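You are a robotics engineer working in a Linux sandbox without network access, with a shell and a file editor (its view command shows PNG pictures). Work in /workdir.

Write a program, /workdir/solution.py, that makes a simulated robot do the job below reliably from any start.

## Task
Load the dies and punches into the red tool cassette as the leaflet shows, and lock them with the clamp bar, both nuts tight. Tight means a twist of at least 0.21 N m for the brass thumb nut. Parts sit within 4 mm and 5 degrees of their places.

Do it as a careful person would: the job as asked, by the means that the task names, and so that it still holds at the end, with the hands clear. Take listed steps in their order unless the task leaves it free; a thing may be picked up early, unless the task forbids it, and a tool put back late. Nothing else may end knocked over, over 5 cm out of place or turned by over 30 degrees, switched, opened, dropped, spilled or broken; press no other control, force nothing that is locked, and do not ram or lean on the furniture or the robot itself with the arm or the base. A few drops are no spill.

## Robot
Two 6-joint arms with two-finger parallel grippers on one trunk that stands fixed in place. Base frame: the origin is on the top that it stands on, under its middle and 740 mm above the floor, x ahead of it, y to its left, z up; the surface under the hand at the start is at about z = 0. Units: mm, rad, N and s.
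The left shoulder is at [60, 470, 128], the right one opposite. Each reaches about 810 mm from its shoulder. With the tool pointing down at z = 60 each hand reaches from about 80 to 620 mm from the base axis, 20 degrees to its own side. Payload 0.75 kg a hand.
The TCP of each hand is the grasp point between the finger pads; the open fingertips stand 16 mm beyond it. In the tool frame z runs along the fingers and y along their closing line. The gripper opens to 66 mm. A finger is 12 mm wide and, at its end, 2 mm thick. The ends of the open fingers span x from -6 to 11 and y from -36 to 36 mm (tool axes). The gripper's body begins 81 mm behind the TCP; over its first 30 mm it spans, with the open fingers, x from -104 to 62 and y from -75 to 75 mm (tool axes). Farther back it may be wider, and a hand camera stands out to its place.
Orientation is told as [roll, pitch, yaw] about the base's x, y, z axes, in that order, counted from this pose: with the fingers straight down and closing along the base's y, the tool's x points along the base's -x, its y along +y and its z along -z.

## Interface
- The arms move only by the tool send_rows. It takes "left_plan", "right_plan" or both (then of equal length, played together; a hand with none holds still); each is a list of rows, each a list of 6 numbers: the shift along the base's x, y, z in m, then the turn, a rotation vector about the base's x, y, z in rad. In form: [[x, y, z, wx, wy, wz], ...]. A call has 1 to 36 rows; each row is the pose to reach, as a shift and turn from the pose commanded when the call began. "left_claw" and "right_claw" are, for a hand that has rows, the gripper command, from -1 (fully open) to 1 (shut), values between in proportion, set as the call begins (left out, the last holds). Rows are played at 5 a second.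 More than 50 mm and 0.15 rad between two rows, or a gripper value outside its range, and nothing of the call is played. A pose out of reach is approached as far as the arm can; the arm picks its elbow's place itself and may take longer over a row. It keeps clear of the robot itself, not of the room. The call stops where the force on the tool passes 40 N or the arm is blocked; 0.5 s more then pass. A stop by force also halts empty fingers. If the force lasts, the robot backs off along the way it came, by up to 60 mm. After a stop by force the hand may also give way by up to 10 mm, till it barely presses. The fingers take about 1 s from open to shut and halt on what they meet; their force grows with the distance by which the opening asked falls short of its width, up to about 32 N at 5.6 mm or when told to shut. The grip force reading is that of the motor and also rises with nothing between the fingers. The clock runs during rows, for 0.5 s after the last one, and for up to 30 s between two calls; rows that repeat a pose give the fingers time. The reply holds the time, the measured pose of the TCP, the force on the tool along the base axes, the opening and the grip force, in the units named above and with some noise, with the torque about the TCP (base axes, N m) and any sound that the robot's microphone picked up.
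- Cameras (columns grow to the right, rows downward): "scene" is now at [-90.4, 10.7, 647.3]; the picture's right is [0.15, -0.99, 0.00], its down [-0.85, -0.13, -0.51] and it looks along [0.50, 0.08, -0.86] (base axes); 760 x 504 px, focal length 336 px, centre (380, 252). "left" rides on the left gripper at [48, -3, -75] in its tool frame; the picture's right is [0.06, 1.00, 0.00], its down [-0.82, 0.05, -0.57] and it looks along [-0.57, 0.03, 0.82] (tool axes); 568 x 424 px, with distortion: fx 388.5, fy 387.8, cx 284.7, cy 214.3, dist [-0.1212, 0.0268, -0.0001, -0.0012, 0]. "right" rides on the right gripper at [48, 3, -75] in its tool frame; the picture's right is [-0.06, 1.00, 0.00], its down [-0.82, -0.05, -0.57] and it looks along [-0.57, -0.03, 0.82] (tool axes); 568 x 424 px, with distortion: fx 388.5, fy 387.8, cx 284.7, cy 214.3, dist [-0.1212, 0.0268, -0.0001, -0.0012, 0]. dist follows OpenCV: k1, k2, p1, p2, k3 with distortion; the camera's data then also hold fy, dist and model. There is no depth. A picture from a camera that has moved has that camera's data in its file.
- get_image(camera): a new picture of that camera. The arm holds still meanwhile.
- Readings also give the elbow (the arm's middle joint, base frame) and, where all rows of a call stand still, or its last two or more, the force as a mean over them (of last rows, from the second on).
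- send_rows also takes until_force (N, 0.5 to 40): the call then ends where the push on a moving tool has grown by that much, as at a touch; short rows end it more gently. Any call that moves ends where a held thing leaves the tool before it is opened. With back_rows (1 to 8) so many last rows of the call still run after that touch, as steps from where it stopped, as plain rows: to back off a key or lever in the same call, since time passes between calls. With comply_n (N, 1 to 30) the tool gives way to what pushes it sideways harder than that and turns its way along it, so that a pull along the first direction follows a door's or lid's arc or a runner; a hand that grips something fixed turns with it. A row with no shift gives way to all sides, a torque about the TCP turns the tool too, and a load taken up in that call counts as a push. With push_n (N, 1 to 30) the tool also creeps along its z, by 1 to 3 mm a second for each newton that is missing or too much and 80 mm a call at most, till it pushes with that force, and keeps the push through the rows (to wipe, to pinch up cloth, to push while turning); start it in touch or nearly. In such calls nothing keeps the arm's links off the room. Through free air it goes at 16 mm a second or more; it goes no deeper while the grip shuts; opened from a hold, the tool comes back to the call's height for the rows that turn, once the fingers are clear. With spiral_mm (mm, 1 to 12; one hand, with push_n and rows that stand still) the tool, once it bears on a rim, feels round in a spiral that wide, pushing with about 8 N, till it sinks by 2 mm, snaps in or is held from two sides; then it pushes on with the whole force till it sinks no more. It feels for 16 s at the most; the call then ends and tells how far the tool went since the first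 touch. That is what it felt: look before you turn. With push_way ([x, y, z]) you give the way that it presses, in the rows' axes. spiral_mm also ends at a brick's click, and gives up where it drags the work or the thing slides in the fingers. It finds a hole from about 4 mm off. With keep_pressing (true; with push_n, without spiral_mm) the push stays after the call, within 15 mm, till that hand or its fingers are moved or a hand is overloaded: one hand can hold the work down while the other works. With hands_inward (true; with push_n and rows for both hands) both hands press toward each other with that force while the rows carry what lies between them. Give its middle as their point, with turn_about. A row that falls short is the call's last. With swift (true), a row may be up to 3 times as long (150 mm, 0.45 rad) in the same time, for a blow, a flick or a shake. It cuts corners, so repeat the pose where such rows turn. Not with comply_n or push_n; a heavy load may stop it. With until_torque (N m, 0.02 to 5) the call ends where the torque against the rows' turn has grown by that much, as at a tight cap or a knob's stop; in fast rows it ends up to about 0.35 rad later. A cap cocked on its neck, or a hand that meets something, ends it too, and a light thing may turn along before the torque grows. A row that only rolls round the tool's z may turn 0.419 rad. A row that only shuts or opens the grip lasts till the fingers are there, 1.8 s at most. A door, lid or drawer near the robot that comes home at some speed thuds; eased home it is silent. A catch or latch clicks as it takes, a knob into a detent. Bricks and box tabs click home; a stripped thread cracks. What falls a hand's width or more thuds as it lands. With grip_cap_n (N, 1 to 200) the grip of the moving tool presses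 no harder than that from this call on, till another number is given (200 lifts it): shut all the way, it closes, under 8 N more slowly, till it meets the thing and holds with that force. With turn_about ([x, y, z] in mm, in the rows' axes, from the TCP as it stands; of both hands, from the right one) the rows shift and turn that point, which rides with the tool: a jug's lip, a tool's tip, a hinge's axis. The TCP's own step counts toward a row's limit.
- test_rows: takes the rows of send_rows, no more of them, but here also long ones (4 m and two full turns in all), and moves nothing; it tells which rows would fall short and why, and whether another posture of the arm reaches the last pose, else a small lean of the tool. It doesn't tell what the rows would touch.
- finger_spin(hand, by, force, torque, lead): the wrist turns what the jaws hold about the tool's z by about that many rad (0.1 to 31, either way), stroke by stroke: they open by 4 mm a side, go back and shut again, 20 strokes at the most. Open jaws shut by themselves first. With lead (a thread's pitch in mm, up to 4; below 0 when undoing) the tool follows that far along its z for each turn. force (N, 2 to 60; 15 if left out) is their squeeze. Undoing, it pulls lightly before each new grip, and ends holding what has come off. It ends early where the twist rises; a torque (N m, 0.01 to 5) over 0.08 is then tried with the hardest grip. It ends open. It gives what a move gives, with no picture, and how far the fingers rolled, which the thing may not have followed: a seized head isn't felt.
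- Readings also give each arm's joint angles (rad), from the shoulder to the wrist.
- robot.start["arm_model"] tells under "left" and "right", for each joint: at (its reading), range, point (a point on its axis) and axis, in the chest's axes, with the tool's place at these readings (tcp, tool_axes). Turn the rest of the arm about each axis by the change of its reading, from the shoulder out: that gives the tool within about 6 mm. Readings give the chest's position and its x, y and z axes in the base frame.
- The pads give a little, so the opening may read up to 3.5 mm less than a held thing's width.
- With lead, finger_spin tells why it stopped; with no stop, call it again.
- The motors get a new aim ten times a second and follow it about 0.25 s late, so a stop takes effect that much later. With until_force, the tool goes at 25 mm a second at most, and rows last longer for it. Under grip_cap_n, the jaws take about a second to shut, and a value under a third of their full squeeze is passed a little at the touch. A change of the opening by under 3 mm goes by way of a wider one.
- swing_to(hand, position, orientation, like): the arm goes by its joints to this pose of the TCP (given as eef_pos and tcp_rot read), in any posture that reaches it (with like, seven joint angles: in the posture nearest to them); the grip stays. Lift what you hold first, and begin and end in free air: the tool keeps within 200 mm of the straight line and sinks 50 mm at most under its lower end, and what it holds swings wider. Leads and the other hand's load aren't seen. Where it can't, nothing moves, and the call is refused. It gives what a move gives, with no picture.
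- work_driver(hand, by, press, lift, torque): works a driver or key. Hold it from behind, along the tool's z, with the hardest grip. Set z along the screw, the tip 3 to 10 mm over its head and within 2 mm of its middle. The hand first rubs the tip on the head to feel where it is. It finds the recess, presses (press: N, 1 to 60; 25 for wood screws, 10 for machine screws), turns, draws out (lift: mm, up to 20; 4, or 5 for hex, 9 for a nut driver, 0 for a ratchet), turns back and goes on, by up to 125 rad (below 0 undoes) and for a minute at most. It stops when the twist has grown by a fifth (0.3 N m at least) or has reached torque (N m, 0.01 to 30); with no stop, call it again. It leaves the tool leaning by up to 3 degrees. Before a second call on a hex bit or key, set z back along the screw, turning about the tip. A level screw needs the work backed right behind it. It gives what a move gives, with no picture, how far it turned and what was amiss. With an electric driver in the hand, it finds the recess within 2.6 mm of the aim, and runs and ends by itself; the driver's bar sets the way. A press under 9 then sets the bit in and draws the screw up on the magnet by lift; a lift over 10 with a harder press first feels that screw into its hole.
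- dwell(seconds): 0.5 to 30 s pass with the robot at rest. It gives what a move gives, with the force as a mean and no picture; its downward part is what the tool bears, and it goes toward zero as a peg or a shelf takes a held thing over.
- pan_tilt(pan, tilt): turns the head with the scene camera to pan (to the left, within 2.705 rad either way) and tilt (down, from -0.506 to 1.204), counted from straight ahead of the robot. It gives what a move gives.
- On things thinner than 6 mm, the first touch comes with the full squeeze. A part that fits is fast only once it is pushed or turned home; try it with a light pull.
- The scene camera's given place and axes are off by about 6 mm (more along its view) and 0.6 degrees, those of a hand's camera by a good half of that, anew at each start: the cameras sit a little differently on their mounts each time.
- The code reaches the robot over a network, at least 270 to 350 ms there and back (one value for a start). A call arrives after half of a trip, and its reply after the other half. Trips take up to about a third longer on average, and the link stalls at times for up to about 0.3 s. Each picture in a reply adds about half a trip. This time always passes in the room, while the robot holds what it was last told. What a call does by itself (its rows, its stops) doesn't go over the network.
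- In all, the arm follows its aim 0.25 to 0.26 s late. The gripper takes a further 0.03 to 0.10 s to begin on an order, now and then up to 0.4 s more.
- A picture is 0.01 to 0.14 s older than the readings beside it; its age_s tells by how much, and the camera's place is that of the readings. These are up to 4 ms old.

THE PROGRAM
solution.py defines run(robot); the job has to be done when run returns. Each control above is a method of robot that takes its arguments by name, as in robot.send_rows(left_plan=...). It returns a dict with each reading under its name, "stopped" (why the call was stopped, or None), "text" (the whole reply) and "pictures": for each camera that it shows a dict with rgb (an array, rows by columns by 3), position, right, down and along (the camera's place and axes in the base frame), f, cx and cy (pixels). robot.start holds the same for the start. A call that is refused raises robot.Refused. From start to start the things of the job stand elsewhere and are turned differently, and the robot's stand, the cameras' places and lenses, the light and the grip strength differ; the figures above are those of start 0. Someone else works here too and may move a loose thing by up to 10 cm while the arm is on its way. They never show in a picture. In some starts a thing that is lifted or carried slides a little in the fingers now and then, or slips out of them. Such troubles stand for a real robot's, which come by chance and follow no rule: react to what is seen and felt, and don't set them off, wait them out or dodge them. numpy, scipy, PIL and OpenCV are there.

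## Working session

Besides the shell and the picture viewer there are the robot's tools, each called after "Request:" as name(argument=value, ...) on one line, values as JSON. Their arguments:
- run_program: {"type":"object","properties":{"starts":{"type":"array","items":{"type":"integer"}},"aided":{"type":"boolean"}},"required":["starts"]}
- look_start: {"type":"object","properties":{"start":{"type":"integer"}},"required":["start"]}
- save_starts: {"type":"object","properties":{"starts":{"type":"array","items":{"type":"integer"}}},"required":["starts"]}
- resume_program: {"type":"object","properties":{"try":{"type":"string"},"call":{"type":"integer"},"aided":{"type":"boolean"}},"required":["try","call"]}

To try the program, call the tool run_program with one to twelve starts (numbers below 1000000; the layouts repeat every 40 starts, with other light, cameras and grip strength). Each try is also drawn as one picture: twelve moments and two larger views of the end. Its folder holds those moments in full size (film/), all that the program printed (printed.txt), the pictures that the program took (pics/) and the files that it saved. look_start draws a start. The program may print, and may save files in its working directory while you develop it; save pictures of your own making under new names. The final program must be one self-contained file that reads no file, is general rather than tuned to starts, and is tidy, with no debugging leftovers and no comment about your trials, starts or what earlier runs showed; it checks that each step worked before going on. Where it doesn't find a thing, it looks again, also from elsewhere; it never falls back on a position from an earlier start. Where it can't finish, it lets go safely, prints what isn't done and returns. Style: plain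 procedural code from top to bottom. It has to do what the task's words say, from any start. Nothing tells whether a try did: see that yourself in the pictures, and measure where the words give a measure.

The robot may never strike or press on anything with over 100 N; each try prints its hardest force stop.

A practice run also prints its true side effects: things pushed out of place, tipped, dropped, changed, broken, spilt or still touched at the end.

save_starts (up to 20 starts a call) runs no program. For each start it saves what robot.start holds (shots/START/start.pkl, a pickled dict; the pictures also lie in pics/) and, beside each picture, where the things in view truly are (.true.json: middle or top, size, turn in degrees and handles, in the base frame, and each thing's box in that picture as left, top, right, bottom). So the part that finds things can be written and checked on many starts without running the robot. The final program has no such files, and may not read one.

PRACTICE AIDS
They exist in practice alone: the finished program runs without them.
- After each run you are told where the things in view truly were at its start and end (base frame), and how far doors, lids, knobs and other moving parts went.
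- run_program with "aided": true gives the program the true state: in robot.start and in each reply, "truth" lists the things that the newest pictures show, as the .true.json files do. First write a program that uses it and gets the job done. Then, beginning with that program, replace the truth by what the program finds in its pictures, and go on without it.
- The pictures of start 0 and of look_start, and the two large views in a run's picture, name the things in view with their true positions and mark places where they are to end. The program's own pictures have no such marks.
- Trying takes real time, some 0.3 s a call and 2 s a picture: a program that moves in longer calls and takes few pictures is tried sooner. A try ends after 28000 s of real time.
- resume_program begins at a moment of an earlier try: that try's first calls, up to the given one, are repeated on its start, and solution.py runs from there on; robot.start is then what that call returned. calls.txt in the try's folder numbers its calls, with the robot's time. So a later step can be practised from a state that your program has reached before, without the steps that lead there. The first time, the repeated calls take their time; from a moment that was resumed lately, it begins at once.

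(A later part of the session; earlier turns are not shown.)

```bash
cd /workdir; cat > show_truth2.py <<'E'
import json,sys,collections
C=collections.Counter()
for s in range(40):
    th=json.load(open(f'shots/{s}/pics/000_scene.true.json'))['things']
    ly=[(t['name'],t['tilt'],t['centre'][2],t['centre'][:2]) for t in th if t.get('tilt',0)>0]
    n=len([t for t in th if 'die' in t['name'] or 'punch' in t['name'] or 'nut' in t['name'] or 'bar' in t['name']])
    bar=[t for t in th if t['name']=='clamp bar']
    print(s,n,bar[0]['centre'][:2] if bar else None,bar[0]['yaw'] if bar else None,ly, [t['name'] for t in th if not ('die' in t['name'] or 'punch' in t['name'] or 'nut' in t['name'] or 'bar' in t['name'])])
    for t in th: C[(t['name'],tuple(t['size']),t['tilt'],t['centre'][2])]+=1
for k,v in sorted(C.items()): print(k,v)
E
python3 show_truth2.py
python3 - <<'E'
from PIL import Image
for g in range(4):
    W=Image.new('RGB',(1520,504*3))
    for i in range(6):
        W.paste(Image.open(f'/workdir/shots/{g*6+i+2}/pics/000_scene.png'),((i%2)*760,(i//2)*504))
    W.save(f'/workdir/pics/m{g}.png')
E
```

```text
0 11 [409.0, 67.0] -80.0 [('green-banded die', 98, 17.0, [211.0, 476.0]), ('red-banded die', 90, 10.0, [323.0, 212.0]), ('blue-banded die', 98, 17.0, [345.0, 485.0])] ['leaflet', 'ring binder']
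1 11 [402.0, -123.0] -88.0 [] ['leaflet']
2 11 [428.0, 32.0] 105.0 [('ear punch', 102, 14.0, [148.0, -302.0])] ['leaflet']
3 11 [435.0, 27.0] -85.0 [('blue-banded punch', 102, 14.0, [455.0, -284.0])] ['leaflet']
4 11 [426.0, 7.0] -88.0 [('green-banded die', 98, 17.0, [412.0, 366.0]), ('blue-banded die', 98, 17.0, [180.0, 178.0]), ('yellow-banded die', 90, 15.0, [212.0, 430.0])] ['leaflet']
5 11 [425.0, 24.0] 76.0 [('ear punch', 102, 14.0, [444.0, -456.0]), ('orange-banded punch', 102, 14.0, [328.0, -529.0]), ('blue-banded punch', 68, 26.0, [309.0, -241.0])] ['ring binder']
6 11 [387.0, -74.0] -87.0 [] ['leaflet']
7 11 [413.0, 40.0] -88.0 [('ear punch', 101, 24.0, [260.0, -154.0]), ('orange-banded punch', 102, 14.0, [221.0, -427.0])] ['leaflet']
8 11 [416.0, 113.0] -85.0 [('blue-banded die', 98, 17.0, [193.0, 501.0])] ['pen pot']
9 11 [445.0, 158.0] 85.0 [('blue-banded punch', 102, 14.0, [258.0, -150.0])] ['pen pot', 'leaflet']
10 11 [402.0, 60.0] -85.0 [('yellow-banded die', 98, 17.0, [263.0, 493.0])] ['leaflet']
11 11 [123.0, 29.0] -90.0 [] ['leaflet']
12 11 [399.0, 152.0] -83.0 [] ['leaflet']
13 11 [432.0, 162.0] 100.0 [('green-banded die', 98, 17.0, [364.0, 209.0]), ('red-banded die', 90, 10.0, [260.0, 493.0])] ['leaflet']
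14 11 [424.0, -30.0] 73.0 [] ['leaflet', 'pen pot']
15 11 [436.0, 37.0] -89.0 [] ['leaflet']
16 11 [406.0, 4.0] -106.0 [] ['leaflet']
17 11 [398.0, 147.0] -91.0 [] ['leaflet']
18 11 [417.0, 54.0] -85.0 [('orange-banded punch', 102, 14.0, [373.0, -435.0])] ['leaflet', 'pen pot']
19 11 [414.0, -63.0] 98.0 [] ['leaflet']
20 11 [436.0, -73.0] -82.0 [('blue-banded punch', 102, 14.0, [389.0, -113.0])] ['leaflet', 'ring binder']
21 11 [377.0, -68.0] -102.0 [] ['leaflet']
22 11 [458.0, 156.0] -89.0 [('ear punch', 102, 14.0, [412.0, -463.0])] ['leaflet']
23 11 [430.0, 219.0] -73.0 [] ['leaflet']
24 11 [419.0, 188.0] -90.0 [('green-banded die', 98, 17.0, [196.0, 440.0])] ['leaflet']
25 11 [347.0, -42.0] -91.0 [] ['leaflet']
26 11 [437.0, -11.0] -81.0 [('blue-banded punch', 74, 24.0, [317.0, -138.0])] ['leaflet']
27 11 [402.0, 16.0] -89.0 [('ear punch', 102, 14.0, [397.0, -396.0])] ['leaflet']
28 11 [430.0, 13.0] -86.0 [] ['leaflet']
29 11 [438.0, 109.0] 100.0 [] ['leaflet', 'ring binder']
30 11 [372.0, -18.0] -82.0 [('blue-banded die', 98, 17.0, [293.0, 430.0])] ['leaflet']
31 11 [404.0, 37.0] -91.0 [] ['leaflet']
32 11 [395.0, -89.0] -89.0 [('blue-banded die', 98, 17.0, [350.0, 372.0])] ['leaflet']
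33 11 [460.0, -89.0] 94.0 [('red-banded die', 90, 10.0, [217.0, 266.0]), ('blue-banded die', 98, 17.0, [380.0, 236.0])] ['leaflet']
34 11 [424.0, -15.0] -83.0 [('yellow-banded die', 98, 17.0, [189.0, 476.0])] ['leaflet']
35 11 [151.0, 15.0] -68.0 [('ear punch', 102, 14.0, [350.0, -379.0])] ['leaflet']
36 11 [408.0, -50.0] 84.0 [('ear punch', 102, 14.0, [448.0, -295.0])] ['leaflet']
37 11 [430.0, -3.0] 71.0 [('ear punch', 102, 14.0, [412.0, -504.0])] ['leaflet']
38 11 [377.0, -3.0] 72.0 [('yellow-banded die', 98, 17.0, [348.0, 489.0])] ['leaflet']
39 11 [428.0, 57.0] -99.0 [] ['leaflet', 'pen pot']
('blue-banded die', (50.0, 36.0, 59.0), 0, 30.0) 34
('blue-banded die', (50.0, 36.0, 59.0), 98, 17.0) 6
('blue-banded punch', (25.0, 36.0, 80.0), 0, 40.0) 35
('blue-banded punch', (25.0, 36.0, 80.0), 68, 26.0) 1
('blue-banded punch', (25.0, 36.0, 80.0), 74, 24.0) 1
('blue-banded punch', (25.0, 36.0, 80.0), 102, 14.0) 3
('brass thumb nut', (30.0, 30.0, 17.0), 0, 9.0) 80
('clamp bar', (270.0, 35.0, 94.0), 0, 47.0) 40
('ear punch', (52.0, 36.0, 80.0), 0, 40.0) 72
('ear punch', (52.0, 36.0, 80.0), 101, 24.0) 1
('ear punch', (52.0, 36.0, 80.0), 102, 14.0) 7
('green-banded die', (40.0, 36.0, 59.0), 0, 30.0) 36
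('green-banded die', (40.0, 36.0, 59.0), 98, 17.0) 4
('leaflet', (420.0, 193.0, 265.0), 0, 133.0) 38
('orange-banded punch', (35.0, 36.0, 80.0), 0, 40.0) 37
('orange-banded punch', (35.0, 36.0, 80.0), 102, 14.0) 3
('pen pot', (80.0, 80.0, 98.0), 0, 49.0) 5
('red-banded die', (20.0, 36.0, 59.0), 0, 30.0) 37
('red-banded die', (20.0, 36.0, 59.0), 90, 10.0) 3
('ring binder', (78.0, 285.0, 318.0), 0, 159.0) 4
('yellow-banded die', (30.0, 36.0, 59.0), 0, 30.0) 36
('yellow-banded die', (30.0, 36.0, 59.0), 90, 15.0) 1
('yellow-banded die', (30.0, 36.0, 59.0), 98, 17.0) 3
```

View /workdir/pics/m0.png

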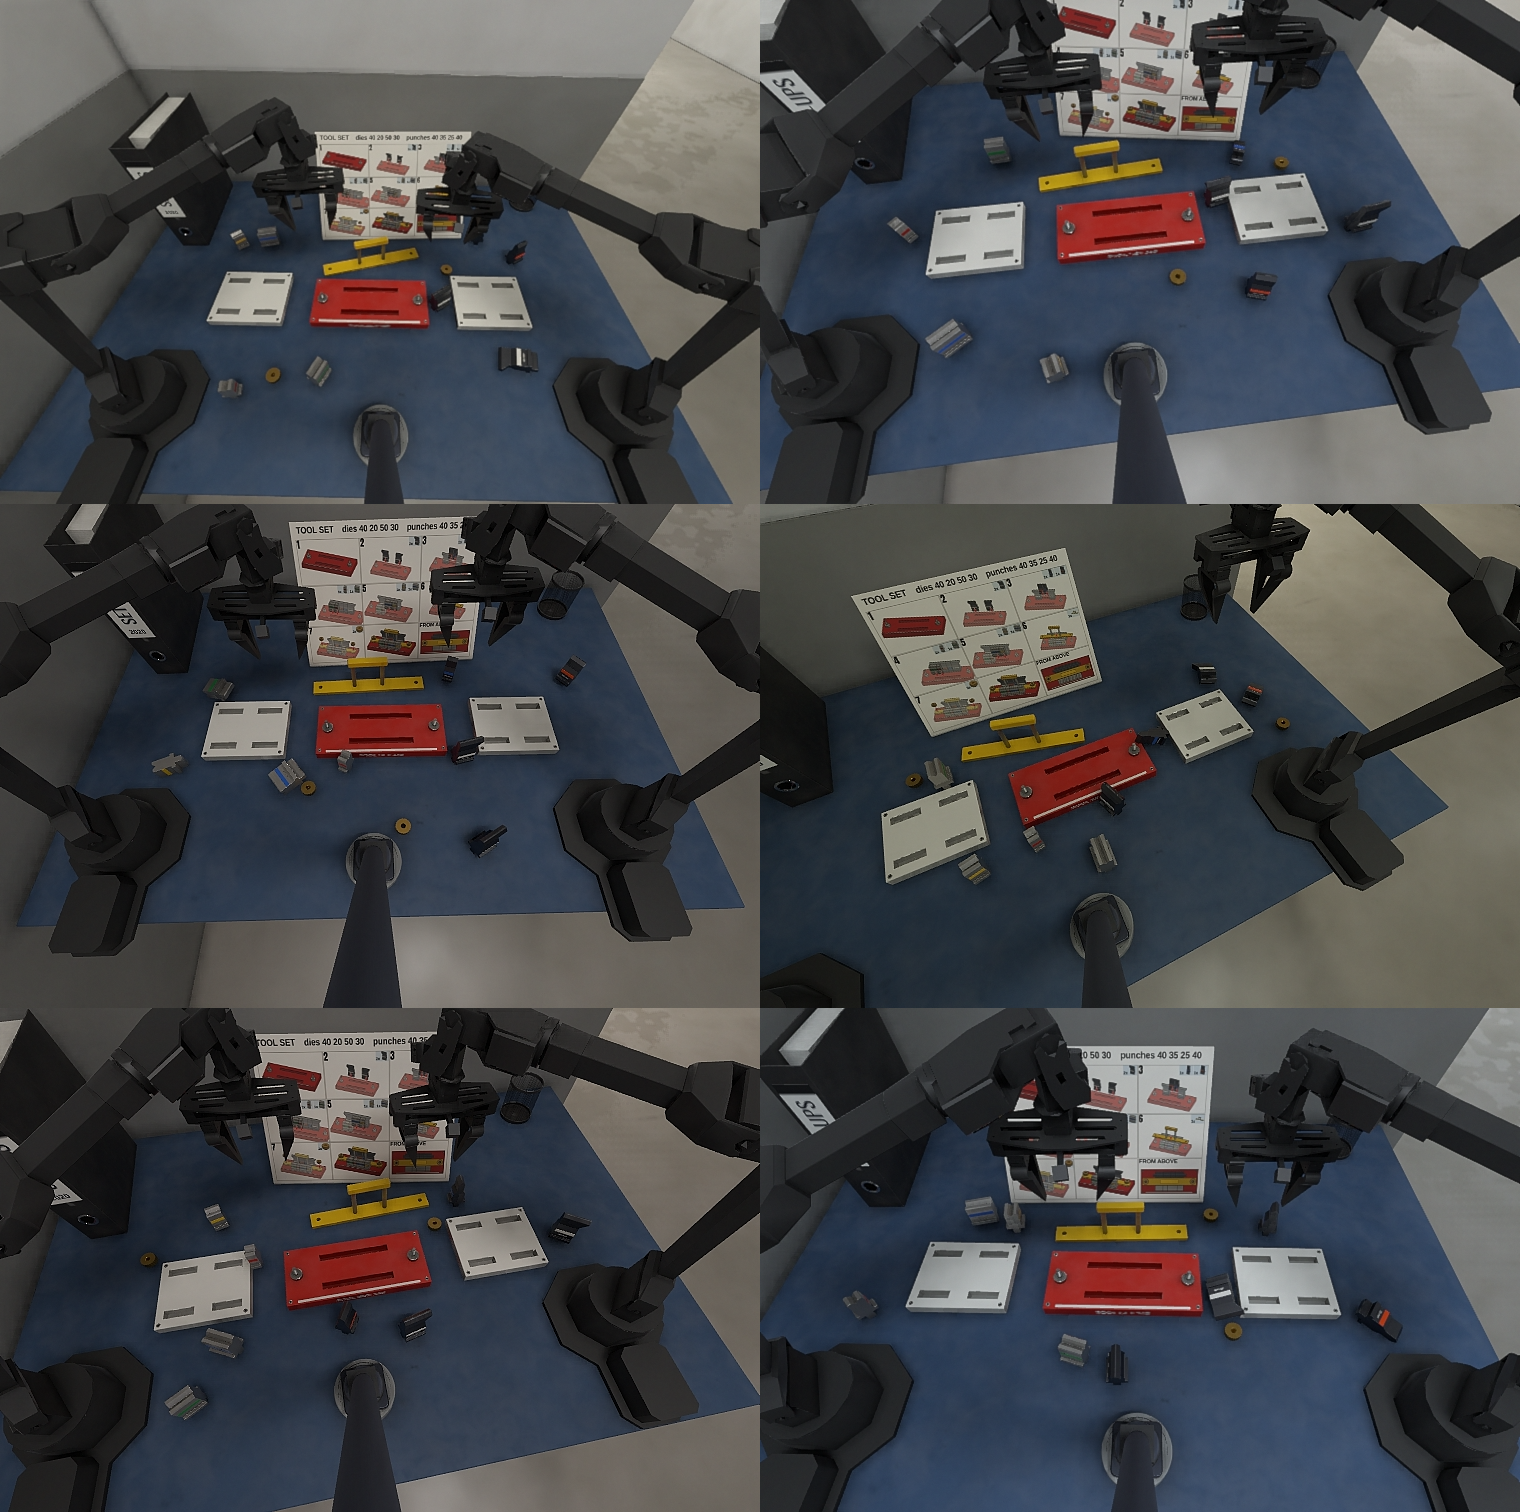

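```bash
cd /workdir; cat > devlib.py <<'E'
import numpy as np, pickle, os, time
from scipy.spatial.transform import Rotation as Rot
DOWN=np.diag([-1.,1.,-1.])
LOG=[]
def rot_of(rpy): return Rot.from_euler('xyz',rpy).as_matrix()@DOWN
def rpy_of(R): return Rot.from_matrix(R@DOWN).as_euler('xyz')
def pose(r,h): return np.array(r[h+'_eef_pos'],float), rot_of(r[h+'_tcp_rot'])
def ori(yaw,pitch=0,roll=0):
    # pitch>0: fingers point toward heading
    return Rot.from_euler('z',yaw,degrees=True).as_matrix()@Rot.from_euler('y',-pitch,degrees=True).as_matrix()@Rot.from_euler('x',roll,degrees=True).as_matrix()@DOWN
class Dev:
    def __init__(s,robot):
        s.r=robot; s.last=robot.start; s.log=[('start',{},robot.start)]
    def call(s,name,**k):
        out=getattr(s.r,name)(**k)
        s.log.append((name,k,out))
        if 'left_eef_pos' in out: s.last=out
        return out
    def move(s,h,p,R,step=30,rstep=0.12,claw=None,hold=1,**k):
        p0,R0=pose(s.last,h)
        d=np.array(p,float)-p0; w=Rot.from_matrix(R@R0.T).as_rotvec()
        n=int(max(1,np.ceil(np.linalg.norm(d)/step),np.ceil(np.linalg.norm(w)/rstep)))
        rows=[list(map(float,np.r_[d/1000,w]*(i+1)/n)) for i in range(n)]
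        rows+=[rows[-1]]*hold
        a={h+'_plan':rows}
        if claw is not None: a[h+'_claw']=claw
        out=s.call('send_rows',**a,**k)
        p1,R1=pose(out,h)
        print(h,'to',np.round(p),'err',np.round(p1-p,1),np.round(np.degrees(Rot.from_matrix(R1@R.T).as_rotvec()),1),out['stopped'],out[h+'_wrist_force'],list(out['pictures']))
        return out
    def pic(s,c): return s.call('get_image',camera=c)
    def save(s,name='log.pkl'): pickle.dump(s.log,open(name,'wb'))
E
cat > solution.py <<'E'
import sys, os
sys.path.insert(0,'/workdir')
from devlib import *
def run(robot):
    print(os.getcwd(), [a for a in dir(robot) if not a.startswith('_')])
    D=Dev(robot)
    o=D.move('left',[300,380,250],ori(0))
    print(o['text']); print(o.keys())
    o=D.move('right',[400,-50,260],ori(0,25))
    for (y,z,x) in [(-30,300,500),(96,300,500),(200,300,500),(200,200,460),(96,200,460),(-30,200,460),(-30,140,430),(96,140,430),(200,140,430)]:
        D.move('right',[x,y,z],ori(0,25))
        o=D.pic('right')
    print(o['text']); print(o.keys())
    D.move('right',[350,0,260],ori(0,0))
    D.save()
E
```

```text
(no output)
```

Request:
run_program(starts=[0], aided=true)

```text
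start 0: the program ran to its end; ended at 22 s after 21 calls; force stops 0; side effects: none; picture: runs/004_start0/film.png
truly, at the start (base frame, mm): green-banded die middle [211.0, 476.0, 17.0], turned 12.0 degrees; red-banded die middle [323.0, 212.0, 10.0], turned -63.0 degrees; blue-banded die middle [345.0, 485.0, 17.0], turned -14.0 degrees; yellow-banded die middle [145.0, 205.0, 30.0], turned 171.0 degrees; ear punch middle [469.0, -227.0, 40.0], turned -63.0 degrees; orange-banded punch middle [452.0, -343.0, 40.0], turned -121.0 degrees; blue-banded punch middle [127.0, -145.0, 40.0], turned 12.0 degrees; ear punch middle [423.0, -149.0, 40.0], turned -160.0 degrees; clamp bar middle [409.0, 67.0, 47.0], turned -80.0 degrees; brass thumb nut middle [452.0, 264.0, 9.0], turned 44.0 degrees; brass thumb nut middle [333.0, -139.0, 9.0], turned -40.0 degrees; leaflet middle [598.0, 96.0, 133.0], turned -93.0 degrees; ring binder middle [620.0, 560.0, 159.0], turned -88.0 degrees
truly, at the end (base frame, mm): green-banded die middle [211.0, 476.0, 17.0], turned 12.0 degrees; red-banded die middle [323.0, 212.0, 10.0], turned -63.0 degrees; blue-banded die middle [345.0, 485.0, 17.0], turned -14.0 degrees; yellow-banded die middle [145.0, 205.0, 30.0], turned 171.0 degrees; ear punch middle [469.0, -227.0, 40.0], turned -63.0 degrees; orange-banded punch middle [452.0, -343.0, 40.0], turned -121.0 degrees; blue-banded punch middle [127.0, -145.0, 40.0], turned 12.0 degrees; ear punch middle [423.0, -149.0, 40.0], turned -160.0 degrees; clamp bar middle [409.0, 67.0, 47.0], turned -80.0 degrees; brass thumb nut middle [452.0, 264.0, 9.0], turned 44.0 degrees; brass thumb nut middle [333.0, -139.0, 9.0], turned -40.0 degrees; leaflet middle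 [598.0, 96.0, 133.0], turned -93.0 degrees; ring binder middle [620.0, 560.0, 159.0], turned -88.0 degrees
/workdir/runs/004_start0 ['Refused', 'start']
left to [300 380 250] err [ 4.1 -1.4  0.1] [-0.1  0.3  0.1] None [9.7, -5.4, 4.9] []
clock: 1.9
left_eef_pos: [304.1, 378.6, 250.1]
left_tcp_rot: [-0.001, 0.005, 0.002]
left_wrist_force: [9.7, -5.4, 4.9]
left_ft_torque: [-0.03, -0.36, 0.01]
left_opening: 66.2
left_grip_force: 0.0
left_joint angles: [0.356, -0.321, 0.0, 1.831, 0.005, 1.637, 0.358]
left_elbow: [26.1, 482.2, 429.8]
right_eef_pos: [342.2, -92.0, 231.2]
right_tcp_rot: [-0.01, 0.007, 0.001]
right_wrist_force: [6.9, 9.1, 6.7]
right_ft_torque: [-0.27, 0.26, -0.03]
right_opening: 65.9
right_grip_force: 0.0
right_joint angles: [0.93, 0.431, 0.0, 0.955, -0.002, 1.768, 0.929]
right_elbow: [169.7, -325.9, 376.5]
left joints allow a turn about the tool's z of: [3.316, -2.618]
chest position: [0.1, 0.1, 128.1]
chest axes: [[1.0, 0.0, 0.0], [0.0, 1.0, 0.0], [0.0, 0.0, 1.0]]
head pan, tilt: [0.154, 1.035]
dict_keys(['stopped', 'text', 'clock', 'left_eef_pos', 'left_tcp_rot', 'left_wrist_force', 'left_ft_torque', 'left_opening', 'left_grip_force', 'left_joint angles', 'left_elbow', 'right_eef_pos', 'right_tcp_rot', 'right_wrist_force', 'right_ft_torque', 'right_opening', 'right_grip_force', 'right_joint angles', 'right_elbow', "left joints allow a turn about the tool's z of", 'chest position', 'chest axes', 'head pan, tilt', 'truth', 'pictures'])
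right to [400 -50 260] err [-2.3 -0.1  4.3] [-0.   0.2  0.6] None [-11.9, -19.0, -10.0] []
right to [500 -30 300] err [-74.8 -11.1 -24.6] [ 0.8 -0.6  0.5] None [-3.8, -4.4, -0.1] []
right to [500  96 300] err [ -74.7 -137.2  -24.3] [ 0.9 -0.6  0.6] None [-3.5, -4.3, 1.4] []
right to [500 200 300] err [ -74.4 -240.2  -27.7] [ 0.6 -0.3  0.5] None [-4.1, -6.0, -1.7] []
right to [460 200 200] err [ -33.8 -239.7   70.7] [ 0.5 -0.3  0.5] None [-6.0, -10.1, -2.5] []
right to [460  96 200] err [ -33.8 -135.6   69.1] [ 0.3 -0.2  0.3] None [1.9, 0.4, 3.4] []
right to [460 -30 200] err [-2.7 -1.6  3.1] [ 0.3 -0.1  0.3] None [-4.0, -5.4, 2.7] []
right to [430 -30 140] err [ -0.1  -0.6 -24. ] [-1.9  1.4 -0.3] None [16.2, 24.5, 1.8] []
right to [430  96 140] err [  0.8 -66.4   9.6] [ 1.3 -0.9 -0.3] None [-3.5, -7.7, 0.7] []
right to [430 200 140] err [   0.4 -170.7    7.5] [ 1.2 -0.7 -0.1] None [-3.2, -6.4, 0.6] []
taken
dict_keys(['stopped', 'text', 'taken', 'truth', 'pictures'])
right to [350   0 260] err [  73.8   25.8 -106.9] [  0.6 -24.1  -0.5] None [-5.4, -10.1, -0.3] []
```

```bash
cd /workdir; ls runs/004_start0 runs/004_start0/pics; cat runs/004_start0/calls.txt | cut -c1-200; python3 - <<'E'
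import pickle
L=pickle.load(open('runs/004_start0/log.pkl','rb'))
for n,k,o in L[2:]:
    if n=='send_rows':
        std=['clock','left_','right_','chest','head']
        print(o['clock'],len(k.get('right_plan',[])),o['right_eef_pos'],o['right_joint angles'],[l for l in o['text'].split('\n') if not any(l.startswith(s) for s in std)])
E
```

```text
runs/004_start0:
calls.txt
film
film.png
log.pkl
pics
printed.txt
solution.py

runs/004_start0/pics:
000_left.json
000_left.png
000_right.json
000_right.png
000_scene.json
000_scene.png
005_right.json
005_right.png
007_right.json
007_right.png
009_right.json
009_right.png
012_right.json
012_right.png
014_right.json
014_right.png
016_right.json
016_right.png
019_right.json
019_right.png
021_right.json
021_right.png
023_right.json
023_right.png
1 1.9 s send_rows
2 3.8 s send_rows
3 5.1 s send_rows
4 5.5 s get_image
5 6.8 s send_rows
6 7.2 s get_image
7 8.5 s send_rows
8 8.9 s get_image
9 10.2 s send_rows
10 10.6 s get_image
11 11.9 s send_rows
12 12.3 s get_image
13 14.2 s send_rows
14 14.5 s get_image
15 16.4 s send_rows
16 16.8 s get_image
17 18.8 s send_rows
18 19.2 s get_image
19 20.5 s send_rows
20 20.9 s get_image
21 22.2 s send_rows
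3.8 5 [397.7, -50.1, 264.3] [1.026, 0.532, 0.0, 0.737, -0.365, 1.63, 0.948] ["right joints allow a turn about the tool's z of: [2.094, -4.014]"]
5.1 5 [425.2, -41.1, 275.4] [0.991, 0.759, 0.0, 0.284, -0.37, 1.81, 0.843] ['right hand out of reach, approached as far as the arm can: row 2 (row 2: the arm is stretched; short by 27.0 mm and 0.0 rad)', "right joints allow a turn about the tool's z of: [2.094, -3.84]"]
6.8 7 [425.3, -41.2, 275.7] [0.99, 0.759, 0.0, 0.283, -0.37, 1.812, 0.843] ['right hand out of reach, approached as far as the arm can: row 1 (row 1: the arm is stretched; short by 27.0 mm and 0.0 rad)', "right joints allow a turn about the tool's z of: [2.094, -3.84]"]
8.5 10 [425.6, -40.2, 272.3] [0.99, 0.778, 0.0, 0.258, -0.37, 1.824, 0.838] ['right hand out of reach, approached as far as the arm can: row 1 (row 1: the arm is stretched; short by 26.0 mm and 0.0 rad)', "right joints allow a turn about the tool's z of: [2.094, -3.84]"]
10.2 10 [426.2, -39.7, 270.7] [0.99, 0.78, 0.0, 0.262, -0.37, 1.82, 0.84] ['right hand out of reach, approached as far as the arm can: row 1 (row 1: the arm is stretched; short by 26.0 mm and 0.0 rad)', "right joints allow a turn about the tool's z of: [2.094, -3.84]"]
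11.9 7 [426.2, -39.6, 269.1] [0.99, 0.787, 0.0, 0.253, -0.372, 1.826, 0.84] ['right hand out of reach, approached as far as the arm can: row 1 (row 1: the arm is stretched; short by 24.0 mm and 0.0 rad)', "right joints allow a turn about the tool's z of: [2.094, -3.84]"]
14.2 4 [457.3, -31.6, 203.1] [0.949, 0.747, 0.0, 0.567, -0.347, 1.559, 0.902] ["right joints allow a turn about the tool's z of: [2.094, -3.84]"]
16.4 4 [429.9, -30.6, 116.0] [0.995, 0.67, 0.0, 0.991, -0.375, 1.293, 1.061] ["right joints allow a turn about the tool's z of: [1.92, -4.014]"]
18.8 6 [430.8, 29.6, 149.6] [1.051, 0.998, 0.0, 0.272, -0.377, 1.614, 0.993] ['right hand out of reach, approached as far as the arm can: row 3 (row 3: the arm is stretched; short by 15.0 mm and 0.0 rad)', "right joints allow a turn about the tool's z of: [2.094, -4.014]"]
20.5 7 [430.4, 29.3, 147.5] [1.051, 1.002, 0.0, 0.271, -0.377, 1.616, 0.993] ['right hand out of reach, approached as far as the arm can: row 1 (row 1: the arm is stretched; short by 29.0 mm and 0.0 rad)', "right joints allow a turn about the tool's z of: [2.094, -4.014]"]
22.2 6 [423.8, 25.8, 153.1] [1.052, 0.997, 0.0, 0.255, -0.36, 1.658, 0.986] ['right hand out of reach, approached as far as the arm can: row 1 (row 1: the arm is stretched; short by 19.0 mm and 0.052 rad)', "right joints allow a turn about the tool's z of: [2.094, -4.014]"]
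```

View /workdir/runs/004_start0/film.png

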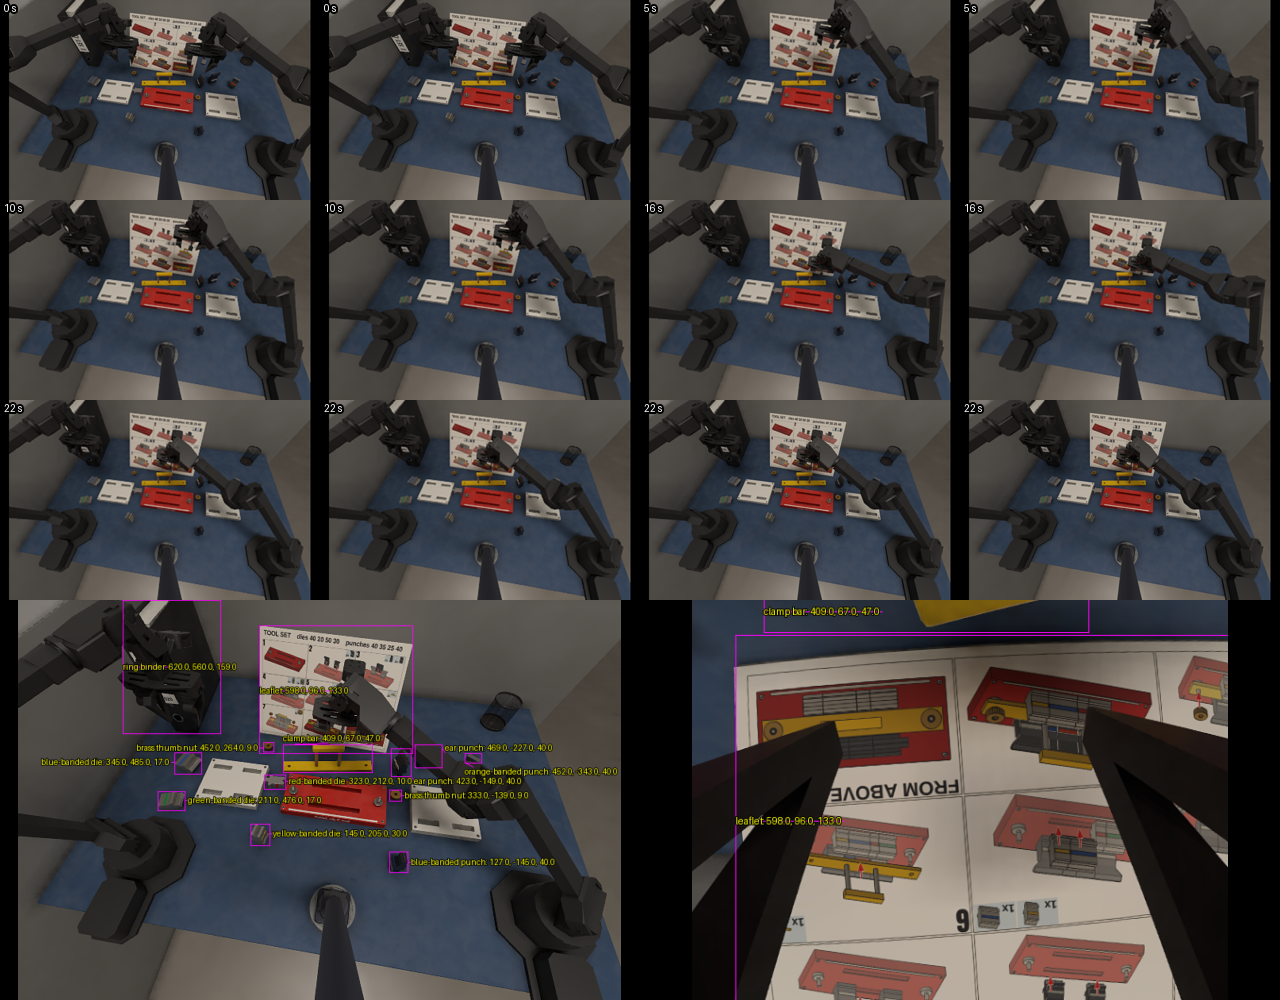

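```bash
cd /workdir; cat > kin0.py <<'E'
import numpy as np, pickle
from devlib import *
from scipy.optimize import least_squares
def Rx(a): c,s=np.cos(a),np.sin(a); return np.array([[1,0,0],[0,c,-s],[0,s,c]])
def Ry(a): c,s=np.cos(a),np.sin(a); return np.array([[c,0,s],[0,1,0],[-s,0,c]])
def Rz(a): c,s=np.cos(a),np.sin(a); return np.array([[c,-s,0],[s,c,0],[0,0,1]])
def fk(h,q,P=(59.55,300,300,200,128)):
    m=-1 if h=='left' else 1
    q=[q[0],q[1],q[3],q[4],q[5],q[6]]
    p=np.array([60,-470*m,P[4]],float)
    R=Rz(m*q[0])@Ry(q[1])
    p=p+R@[P[0],0,P[1]]
    el=p
    R=R@Ry(q[2])
    p=p+R@[0,0,P[2]]
    R=R@Rz(m*q[3])@Ry(q[4])@Rz(m*q[5])
    p=p+R@[0,0,P[3]]
    return p,R,el
if __name__=='__main__':
    L=pickle.load(open('runs/004_start0/log.pkl','rb'))
    S=[o for n,k,o in L if 'clock' in o]+[pickle.load(open(f'shots/{s}/start.pkl','rb')) for s in range(1,8)]
    for o in S:
        for h in ('left','right'):
            p,R,el=fk(h,o[h+'_joint angles']); p1,R1=pose(o,h)
            print(h,np.round(p-p1,1),np.round(np.degrees(Rot.from_matrix(R1@R.T).as_rotvec()),1),np.round(el-o[h+'_elbow'],1))
    for s in range(12):
        o=pickle.load(open(f'shots/{s}/start.pkl','rb'))
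        print(o['chest position'],o['arm_model']['left']['point'][1],o['arm_model']['right']['point'][1],o['head pan, tilt'])
        for c in ('scene','left','right'):
            P=o['pictures'][c]
            if c=='scene': print('   ',P['position'],P['f'],P['cx'],P['cy'],P['rgb'].shape,P.get('dist'))
            else:
                p,R=pose(o,c); print('   ',np.round(R.T@(P['position']-p),1),np.round(R.T@P['along'],3),np.round(R.T@P['right'],3),P['f'],P['fy'],P['cx'],P['cy'],P['dist'],P['rgb'].shape)
E
python3 kin0.py
```

```text
left [-0.1  0.2  0.1] [ 0.  -0.1  0.1] [-0.6  0.6 -0.5]
right [ 0.  -0.2 -0.2] [0.1 0.  0.1] [-2.4 -0.3 -0.8]
left [-0.5 -0.2 -0.4] [ 0.1 -0.1  0. ] [-1.9  1.1  1.7]
right [ 0.2  0.  -0.4] [0.1 0.1 0. ] [-2.4 -0.3 -0.8]
left [ 0.   0.1 -0.2] [0. 0. 0.] [ 1.3 -1.4 -0. ]
right [ 0.  -0.1 -0.4] [ 0.  -0.  -0.1] [ 2.6 -0.9 -0.9]
left [ 0.1  0.2 -0.5] [ 0.  -0.1  0. ] [ 1.3 -1.4 -0. ]
right [-0.1  0.4 -0. ] [-0.  -0.  -0.1] [-0.5  0.6  0.3]
left [0.1 0.1 0.1] [0. 0. 0.] [ 0.7 -1.2 -0.1]
right [ 0.  -0.2 -0.1] [ 0.1 -0.1  0.1] [-0.3  0.4  0.3]
left [ 0.1  0.  -0.1] [ 0. -0.  0.] [ 0.7 -1.2 -0.1]
right [ 0.2 -0.1 -0.3] [ 0.  -0.1 -0. ] [2.9 0.5 2.1]
left [-0.2 -0.  -0.2] [-0. -0.  0.] [ 0.7 -1.2 -0.1]
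right [ 0.2  0.2 -0.9] [ 0.  -0.1  0. ] [ 0.8  1.5 -1.1]
left [-0.2 -0.   0.3] [0.  0.1 0. ] [ 0.2 -1.1 -0.8]
right [ 0.4 -0.  -0.7] [ 0. -0. -0.] [-3.   2.7 -1.6]
left [-0.1 -0.1  0.2] [0.  0.1 0. ] [ 0.2 -1.1 -0.8]
right [ 0.3 -0.3 -0.5] [ 0.  -0.1  0. ] [ 0.9 -2.6  0.3]
left [-0.2 -0.  -0.4] [-0. -0.  0.] [ 0.2 -1.1 -0.8]
right [-0.3  0.5 -0. ] [-0.1 -0.  -0.1] [-0.2  0.   2.4]
left [-0.1  0.  -0.4] [-0.1  0.   0. ] [-0.1 -1.  -0.8]
right [-0.1 -0.  -0.2] [-0.  -0.1 -0.1] [ 1.3  2.2 -0.3]
left [ 0.   0.3 -0.5] [-0.1  0.   0.1] [-0.1 -1.  -0.8]
right [ 0.2  0.1 -0.3] [ 0.1 -0.1  0.1] [ 1.   0.6 -0.7]
left [ 0.1  0.2 -0.5] [-0.1  0.   0.1] [-0.1 -1.  -0.8]
right [ 0.1  0.1 -0.8] [ 0.1 -0.  -0. ] [0.3 0.3 3.4]
left [-0.1  0.1  0.1] [0. 0. 0.] [ 0.6  0.2 -2.4]
right [ 0.  -0.  -0.5] [ 0.  -0.1  0.1] [ 2.1 -0.6  0.8]
left [-0.4  0.   0.4] [ 0.1 -0.1  0.1] [ 1.2 -0.8  2. ]
right [-0.  -0.  -0.1] [-0.1 -0.   0. ] [ 2.6 -1.5 -0.1]
left [ 0.2  0.2 -0.4] [-0.1 -0.1 -0. ] [-1.2 -2.  -2.2]
right [ 0.1 -0.  -1. ] [ 0.  -0.1 -0.1] [3.1 2.9 0.1]
left [-0.3 -0.   0.2] [-0.  -0.1  0.1] [-0.7 -1.4 -2. ]
right [-0.3  0.4 -0.6] [ 0.  -0.1 -0.1] [-0.8  1.7 -0.8]
left [-0.2  0.5 -0.6] [ 0. -0. -0.] [-1.6  2.9  0.2]
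right [-0.   0.1 -0.3] [ 0.  -0.  -0.1] [-0.2 -2.  -1.9]
left [ 0.   0.3 -0.3] [-0.1 -0.1 -0.1] [-0.3 -0.6 -0.2]
right [0.1 0.1 0.1] [-0. -0.  0.] [-2.1 -0.4  0.3]
left [-0.4  0.1  0.2] [ 0.  -0.1  0. ] [0.3 0.9 1.7]
right [-0.   0.  -0.6] [-0.  -0.   0.1] [0.5 1.4 4.7]
[0.1, 0.1, 128.1] [60.0, 470.0, 0.0] [60.0, -470.0, 0.0] [0.154, 1.035]
    [-90.4  10.7 647.3] 336.2 380.0 252.0 (504, 760, 3) None
    [ 48.7  -2.3 -74.6] [-0.574  0.033  0.818] [ 0.058  0.998 -0.   ] 388.5 387.8 284.7 214.3 [-1.212e-01  2.680e-02 -1.000e-04 -1.200e-03  0.000e+00] (424, 568, 3)
    [ 48.2   3.7 -74. ] [-0.574 -0.036  0.818] [-0.062  0.998  0.001] 388.5 387.8 284.7 214.3 [-1.212e-01  2.680e-02 -1.000e-04 -1.200e-03  0.000e+00] (424, 568, 3)
[0.1, -0.1, 128.0] [60.0, 470.0, 0.0] [60.0, -470.0, 0.0] [0.016, 0.988]
    [-86.4   1.1 650.8] 309.8 380.0 252.0 (504, 760, 3) None
    [ 47.6  -3.2 -74.7] [-0.574  0.034  0.818] [0.059 0.998 0.   ] 388.5 387.8 284.7 214.3 [-1.212e-01  2.680e-02 -1.000e-04 -1.200e-03  0.000e+00] (424, 568, 3)
    [ 47.8   2.4 -74.2] [-0.574 -0.035  0.818] [-0.062  0.998 -0.001] 388.5 387.8 284.7 214.3 [-1.212e-01  2.680e-02 -1.000e-04 -1.200e-03  0.000e+00] (424, 568, 3)
[0.0, -0.0, 128.1] [60.0, 470.0, 0.0] [60.0, -470.0, 0.0] [0.01, 0.883]
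    [-79.8   0.9 658.9] 295.3 380.0 252.0 (504, 760, 3) None
    [ 48.6  -3.5 -74.6] [-0.575  0.035  0.818] [0.061 0.998 0.   ] 388.5 387.8 284.7 214.3 [-1.212e-01  2.680e-02 -1.000e-04 -1.200e-03  0.000e+00] (424, 568, 3)
    [ 48.6   2.8 -73.9] [-0.575 -0.033  0.818] [-0.06   0.998 -0.001] 388.5 387.8 284.7 214.3 [-1.212e-01  2.680e-02 -1.000e-04 -1.200e-03  0.000e+00] (424, 568, 3)
[0.0, 0.3, 128.1] [60.0, 470.0, 0.0] [60.0, -470.0, 0.0] [-0.11, 1.103]
    [-94.9  -7.2 642.7] 364.4 380.0 252.0 (504, 760, 3) None
    [ 47.   -3.2 -74.4] [-0.573  0.037  0.819] [ 0.062  0.998 -0.001] 388.5 387.8 284.7 214.3 [-1.212e-01  2.680e-02 -1.000e-04 -1.200e-03  0.000e+00] (424, 568, 3)
    [ 47.9   2.2 -73.9] [-0.574 -0.033  0.818] [-0.058  0.998 -0.001] 388.5 387.8 284.7 214.3 [-1.212e-01  2.680e-02 -1.000e-04 -1.200e-03  0.000e+00] (424, 568, 3)
[-0.1, -0.0, 128.0] [60.0, 470.0, 0.0] [60.0, -470.0, 0.0] [-0.021, 1.098]
    [-94.   -1.3 643. ] 327.7 380.0 252.0 (504, 760, 3) None
    [ 48.8  -3.4 -74.5] [-0.574  0.035  0.818] [ 0.059  0.998 -0.001] 388.5 387.8 284.7 214.3 [-1.212e-01  2.680e-02 -1.000e-04 -1.200e-03  0.000e+00] (424, 568, 3)
    [ 49.    3.4 -74.1] [-0.575 -0.034  0.818] [-0.06   0.998 -0.   ] 388.5 387.8 284.7 214.3 [-1.212e-01  2.680e-02 -1.000e-04 -1.200e-03  0.000e+00] (424, 568, 3)
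[-0.1, 0.0, 128.1] [60.0, 470.0, 0.0] [60.0, -470.0, 0.0] [-0.433, 0.993]
    [-93.5 -30.7 650.3] 344.2 380.0 252.0 (504, 760, 3) None
    [ 47.2  -3.1 -74.5] [-0.574  0.033  0.818] [0.059 0.998 0.001] 388.5 387.8 284.7 214.3 [-1.212e-01  2.680e-02 -1.000e-04 -1.200e-03  0.000e+00] (424, 568, 3)
    [ 47.9   2.3 -74.1] [-0.574 -0.036  0.818] [-0.061  0.998  0.001] 388.5 387.8 284.7 214.3 [-1.212e-01  2.680e-02 -1.000e-04 -1.200e-03  0.000e+00] (424, 568, 3)
[-0.1, -0.0, 128.0] [60.0, 470.0, 0.0] [60.0, -470.0, 0.0] [-0.185, 1.054]
    [-92.  -12.6 646.1] 347.2 380.0 252.0 (504, 760, 3) None
    [ 48.7  -3.5 -74.5] [-0.574  0.034  0.818] [0.06  0.998 0.   ] 388.5 387.8 284.7 214.3 [-1.212e-01  2.680e-02 -1.000e-04 -1.200e-03  0.000e+00] (424, 568, 3)
    [ 48.6   2.9 -74.5] [-0.574 -0.036  0.818] [-0.061  0.998  0.001] 388.5 387.8 284.7 214.3 [-1.212e-01  2.680e-02 -1.000e-04 -1.200e-03  0.000e+00] (424, 568, 3)
[-0.2, 0.0, 128.1] [60.0, 470.0, 0.0] [60.0, -470.0, 0.0] [0.021, 0.977]
    [-85.8   1.6 651.5] 393.8 380.0 252.0 (504, 760, 3) None
    [ 49.   -2.8 -74.6] [-0.574  0.035  0.818] [0.061 0.998 0.001] 388.5 387.8 284.7 214.3 [-1.212e-01  2.680e-02 -1.000e-04 -1.200e-03  0.000e+00] (424, 568, 3)
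    [ 48.5   3.4 -74.1] [-0.575 -0.034  0.817] [-0.06   0.998  0.   ] 388.5 387.8 284.7 214.3 [-1.212e-01  2.680e-02 -1.000e-04 -1.200e-03  0.000e+00] (424, 568, 3)
[-0.1, 0.0, 127.9] [60.0, 470.0, 0.0] [60.0, -470.0, 0.0] [0.255, 1.0]
    [-89.5  18.3 649.8] 375.2 380.0 252.0 (504, 760, 3) None
    [ 48.4  -3.5 -74.5] [-0.574  0.035  0.818] [0.061 0.998 0.   ] 388.5 387.8 284.7 214.3 [-1.212e-01  2.680e-02 -1.000e-04 -1.200e-03  0.000e+00] (424, 568, 3)
    [ 48.3   3.3 -74.3] [-0.574 -0.033  0.818] [-0.059  0.998 -0.001] 388.5 387.8 284.7 214.3 [-1.212e-01  2.680e-02 -1.000e-04 -1.200e-03  0.000e+00] (424, 568, 3)
[-0.1, 0.0, 127.9] [60.0, 470.0, 0.0] [60.0, -470.0, 0.0] [-0.271, 1.129]
    [-98.8 -17.  640.9] 338.8 380.0 252.0 (504, 760, 3) None
    [ 47.8  -1.8 -74.5] [-0.573  0.034  0.819] [0.06  0.998 0.001] 388.5 387.8 284.7 214.3 [-1.212e-01  2.680e-02 -1.000e-04 -1.200e-03  0.000e+00] (424, 568, 3)
    [ 47.3   3.  -74.2] [-0.574 -0.035  0.818] [-0.059  0.998  0.001] 388.5 387.8 284.7 214.3 [-1.212e-01  2.680e-02 -1.000e-04 -1.200e-03  0.000e+00] (424, 568, 3)
[0.2, -0.1, 127.9] [60.0, 470.0, 0.0] [60.0, -470.0, 0.0] [0.021, 1.11]
    [-95.    1.4 642.3] 314.8 380.0 252.0 (504, 760, 3) None
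    [ 48.9  -2.5 -74.3] [-0.574  0.033  0.818] [0.059 0.998 0.001] 388.5 387.8 284.7 214.3 [-1.212e-01  2.680e-02 -1.000e-04 -1.200e-03  0.000e+00] (424, 568, 3)
    [ 48.    3.2 -74. ] [-0.573 -0.034  0.819] [-0.06   0.998 -0.001] 388.5 387.8 284.7 214.3 [-1.212e-01  2.680e-02 -1.000e-04 -1.200e-03  0.000e+00] (424, 568, 3)
[0.2, -0.3, 128.2] [60.0, 470.0, 0.0] [60.0, -470.0, 0.0] [0.066, 0.997]
    [-87.1   4.9 650.2] 372.9 380.0 252.0 (504, 760, 3) None
    [ 47.1  -3.3 -73.7] [-0.573  0.034  0.819] [0.06  0.998 0.   ] 388.5 387.8 284.7 214.3 [-1.212e-01  2.680e-02 -1.000e-04 -1.200e-03  0.000e+00] (424, 568, 3)
    [ 48.5   2.2 -74.4] [-0.573 -0.035  0.819] [-0.06   0.998 -0.   ] 388.5 387.8 284.7 214.3 [-1.212e-01  2.680e-02 -1.000e-04 -1.200e-03  0.000e+00] (424, 568, 3)
```

```bash
cd /workdir; cat >> devlib.py <<'E'

def Rx(a): c,s=np.cos(a),np.sin(a); return np.array([[1,0,0],[0,c,-s],[0,s,c]])
def Ry(a): c,s=np.cos(a),np.sin(a); return np.array([[c,0,s],[0,1,0],[-s,0,c]])
def Rz(a): c,s=np.cos(a),np.sin(a); return np.array([[c,-s,0],[s,c,0],[0,0,1]])
def fk(h,q):
    m=-1 if h=='left' else 1
    p=np.array([60,-470*m,128],float)
    R=Rz(m*q[0])@Ry(q[1]); p=p+R@[59.55,0,300]
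    R=R@Ry(q[2]); p=p+R@[0,0,300]
    R=R@Rz(m*q[3])@Ry(q[4])@Rz(m*q[5])
    return p+R@[0,0,200],R
def q_of(o,h): return np.array(o[h+'_joint angles'])[[0,1,3,4,5,6]]
def ik(h,p,R):
    m=-1 if h=='left' else 1
    w=np.array(p,float)-R[:,2]*200-[60,-470*m,128]
    az=np.arctan2(w[1],w[0]); r=np.hypot(w[0],w[1]); d=np.linalg.norm(w)
    L1=np.hypot(59.55,300); a0=np.arctan2(59.55,300)
    c=(d*d-L1*L1-300**2)/(2*L1*300)
    if abs(c)>1: return None
    e=np.arccos(c)
    q2=np.arctan2(r,w[2])-np.arctan2(300*np.sin(e),L1+300*np.cos(e))-a0
    q3=e+a0
    M=(Rz(az)@Ry(q2+q3)).T@R
    q5=np.arccos(np.clip(M[2,2],-1,1)); q4=np.arctan2(M[1,2],M[0,2]); q6=np.arctan2(M[2,1],-M[2,0])
    return np.array([m*az,q2,q3,m*q4,q5,m*q6])
def reachable(h,p,R):
    q=ik(h,p,R)
    return q is not None and q[2]>0.35 and q[2]<3.0 and -1.7<q[1]<1.18 and abs(q[3])<2.9 and q[4]<2.15 and abs(q[5])<2.95
CAM_P={'left':np.array([48,-2.9,-74.4]),'right':np.array([48,2.9,-74.4])}
def cam_R(h):
    s=-1 if h=='left' else 1
    al=np.array([-0.574,-0.0345*s,0.818]); ri=np.array([-0.06*s,0.998,0]); al/=np.linalg.norm(al); ri-=al*(al@ri); ri/=np.linalg.norm(ri)
    return np.c_[ri,np.cross(al,ri),al]
def view_pose(h,pt,dist,yaw,pitch,off=35):
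    # tool pose so that pt lies at angle off (deg from tool z) at distance dist from the camera
    R=ori(yaw,pitch); a=np.radians(off)
    v=CAM_P[h]+dist*np.array([-np.sin(a),0,np.cos(a)])
    return np.array(pt,float)-R@v,R
class Dev2(Dev):
    def __init__(s,robot):
        super().__init__(robot); s.cmd={h:pose(robot.start,h) for h in ('left','right')}
    def move(s,h,p,R,step=30,rstep=0.12,claw=None,hold=2,**k):
        p0,R0=s.cmd[h]; p=np.array(p,float)
        d=p-p0; w=Rot.from_matrix(R@R0.T).as_rotvec()
        n=int(max(1,np.ceil(np.linalg.norm(d)/step),np.ceil(np.linalg.norm(w)/rstep)))
        for i in range(n):
            if not reachable(h,p0+d*(i+1)/n,Rot.from_rotvec(w*(i+1)/n).as_matrix()@R0):
                print('UNREACH',h,np.round(p),i,n); return None
        rows=[list(map(float,np.r_[d/1000,w]*(i+1)/n)) for i in range(n)]
        rows+=[rows[-1]]*hold
        a={h+'_plan':rows}
        if claw is not None: a[h+'_claw']=claw
        out=s.call('send_rows',**a,**k)
        s.cmd[h]=(p,R)
        p1,R1=pose(out,h)
        ex=[l for l in out['text'].split('\n') if not l.startswith(('clock','left_','right_','chest','head','left joints','right joints'))]
        print(out['clock'],h,'to',np.round(p),'err',np.round(p1-p,1),np.round(np.degrees(Rot.from_matrix(R1@R.T).as_rotvec()),1),out['stopped'],out[h+'_wrist_force'],out[h+'_opening'],ex)
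        return out
E
python3 - <<'E'
import pickle,numpy as np
from devlib import *
o=pickle.load(open('shots/0/start.pkl','rb'))
P=o['pictures']['scene']
def ray(u,v): return P['along']+P['right']*(u-P['cx'])/P['f']+P['down']*(v-P['cy'])/P['f']
for u,v,z in [(306,172,0),(495,192,0),(305,33,265),(497,54,265)]:
    d=ray(u,v); print(P['position']+d*(z-P['position'][2])/d[2])
for h in ('left','right'): print(ik(h,*pose(o,h)),q_of(o,h))
E
```

```text
[498.96741087 296.79121464   0.        ]
[ 505.30873677 -188.61226566    0.        ]
[650.85554343 288.5512128  265.        ]
[ 631.88850956 -118.27170673  265.        ]
[ 6.75787661e-01 -4.69091485e-03  1.56010611e+00 -1.08336032e-03
  1.59601748e+00  6.75741168e-01] [ 0.675 -0.005  1.56   0.     1.597  0.674]
[ 9.29962289e-01  4.30987622e-01  9.52385261e-01 -1.21644362e-03
  1.76982036e+00  9.27698699e-01] [ 0.93   0.431  0.953 -0.002  1.77   0.929]
```

```bash
cd /workdir; cat > solution.py <<'E'
import sys, os
sys.path.insert(0,'/workdir')
from devlib import *
def run(robot):
    D=Dev2(robot)
    D.move('right',[330,-250,240],ori(0))
    def pt(y,t): return np.array([512+135*t+(y-96)*0.05,y,265*t])
    for h,ys,yaw in (('left',(230,96),-10),('right',(-40,),10)):
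        D.move(h,D.cmd[h][0],ori(yaw,30))
        for y in ys:
            for t in (0.78,0.47,0.17):
                p,R=view_pose(h,pt(y,t),185,yaw,42 if t>0.3 else 30,off=38)
                if D.move(h,p,R): D.pic(h)
            D.move(h,D.cmd[h][0]+[-40,0,100],D.cmd[h][1])
        D.move(h,[300,300 if h=='left' else -300,240],ori(0))
    D.pic('scene')
    D.save()
E
```

```text
(no output)
```

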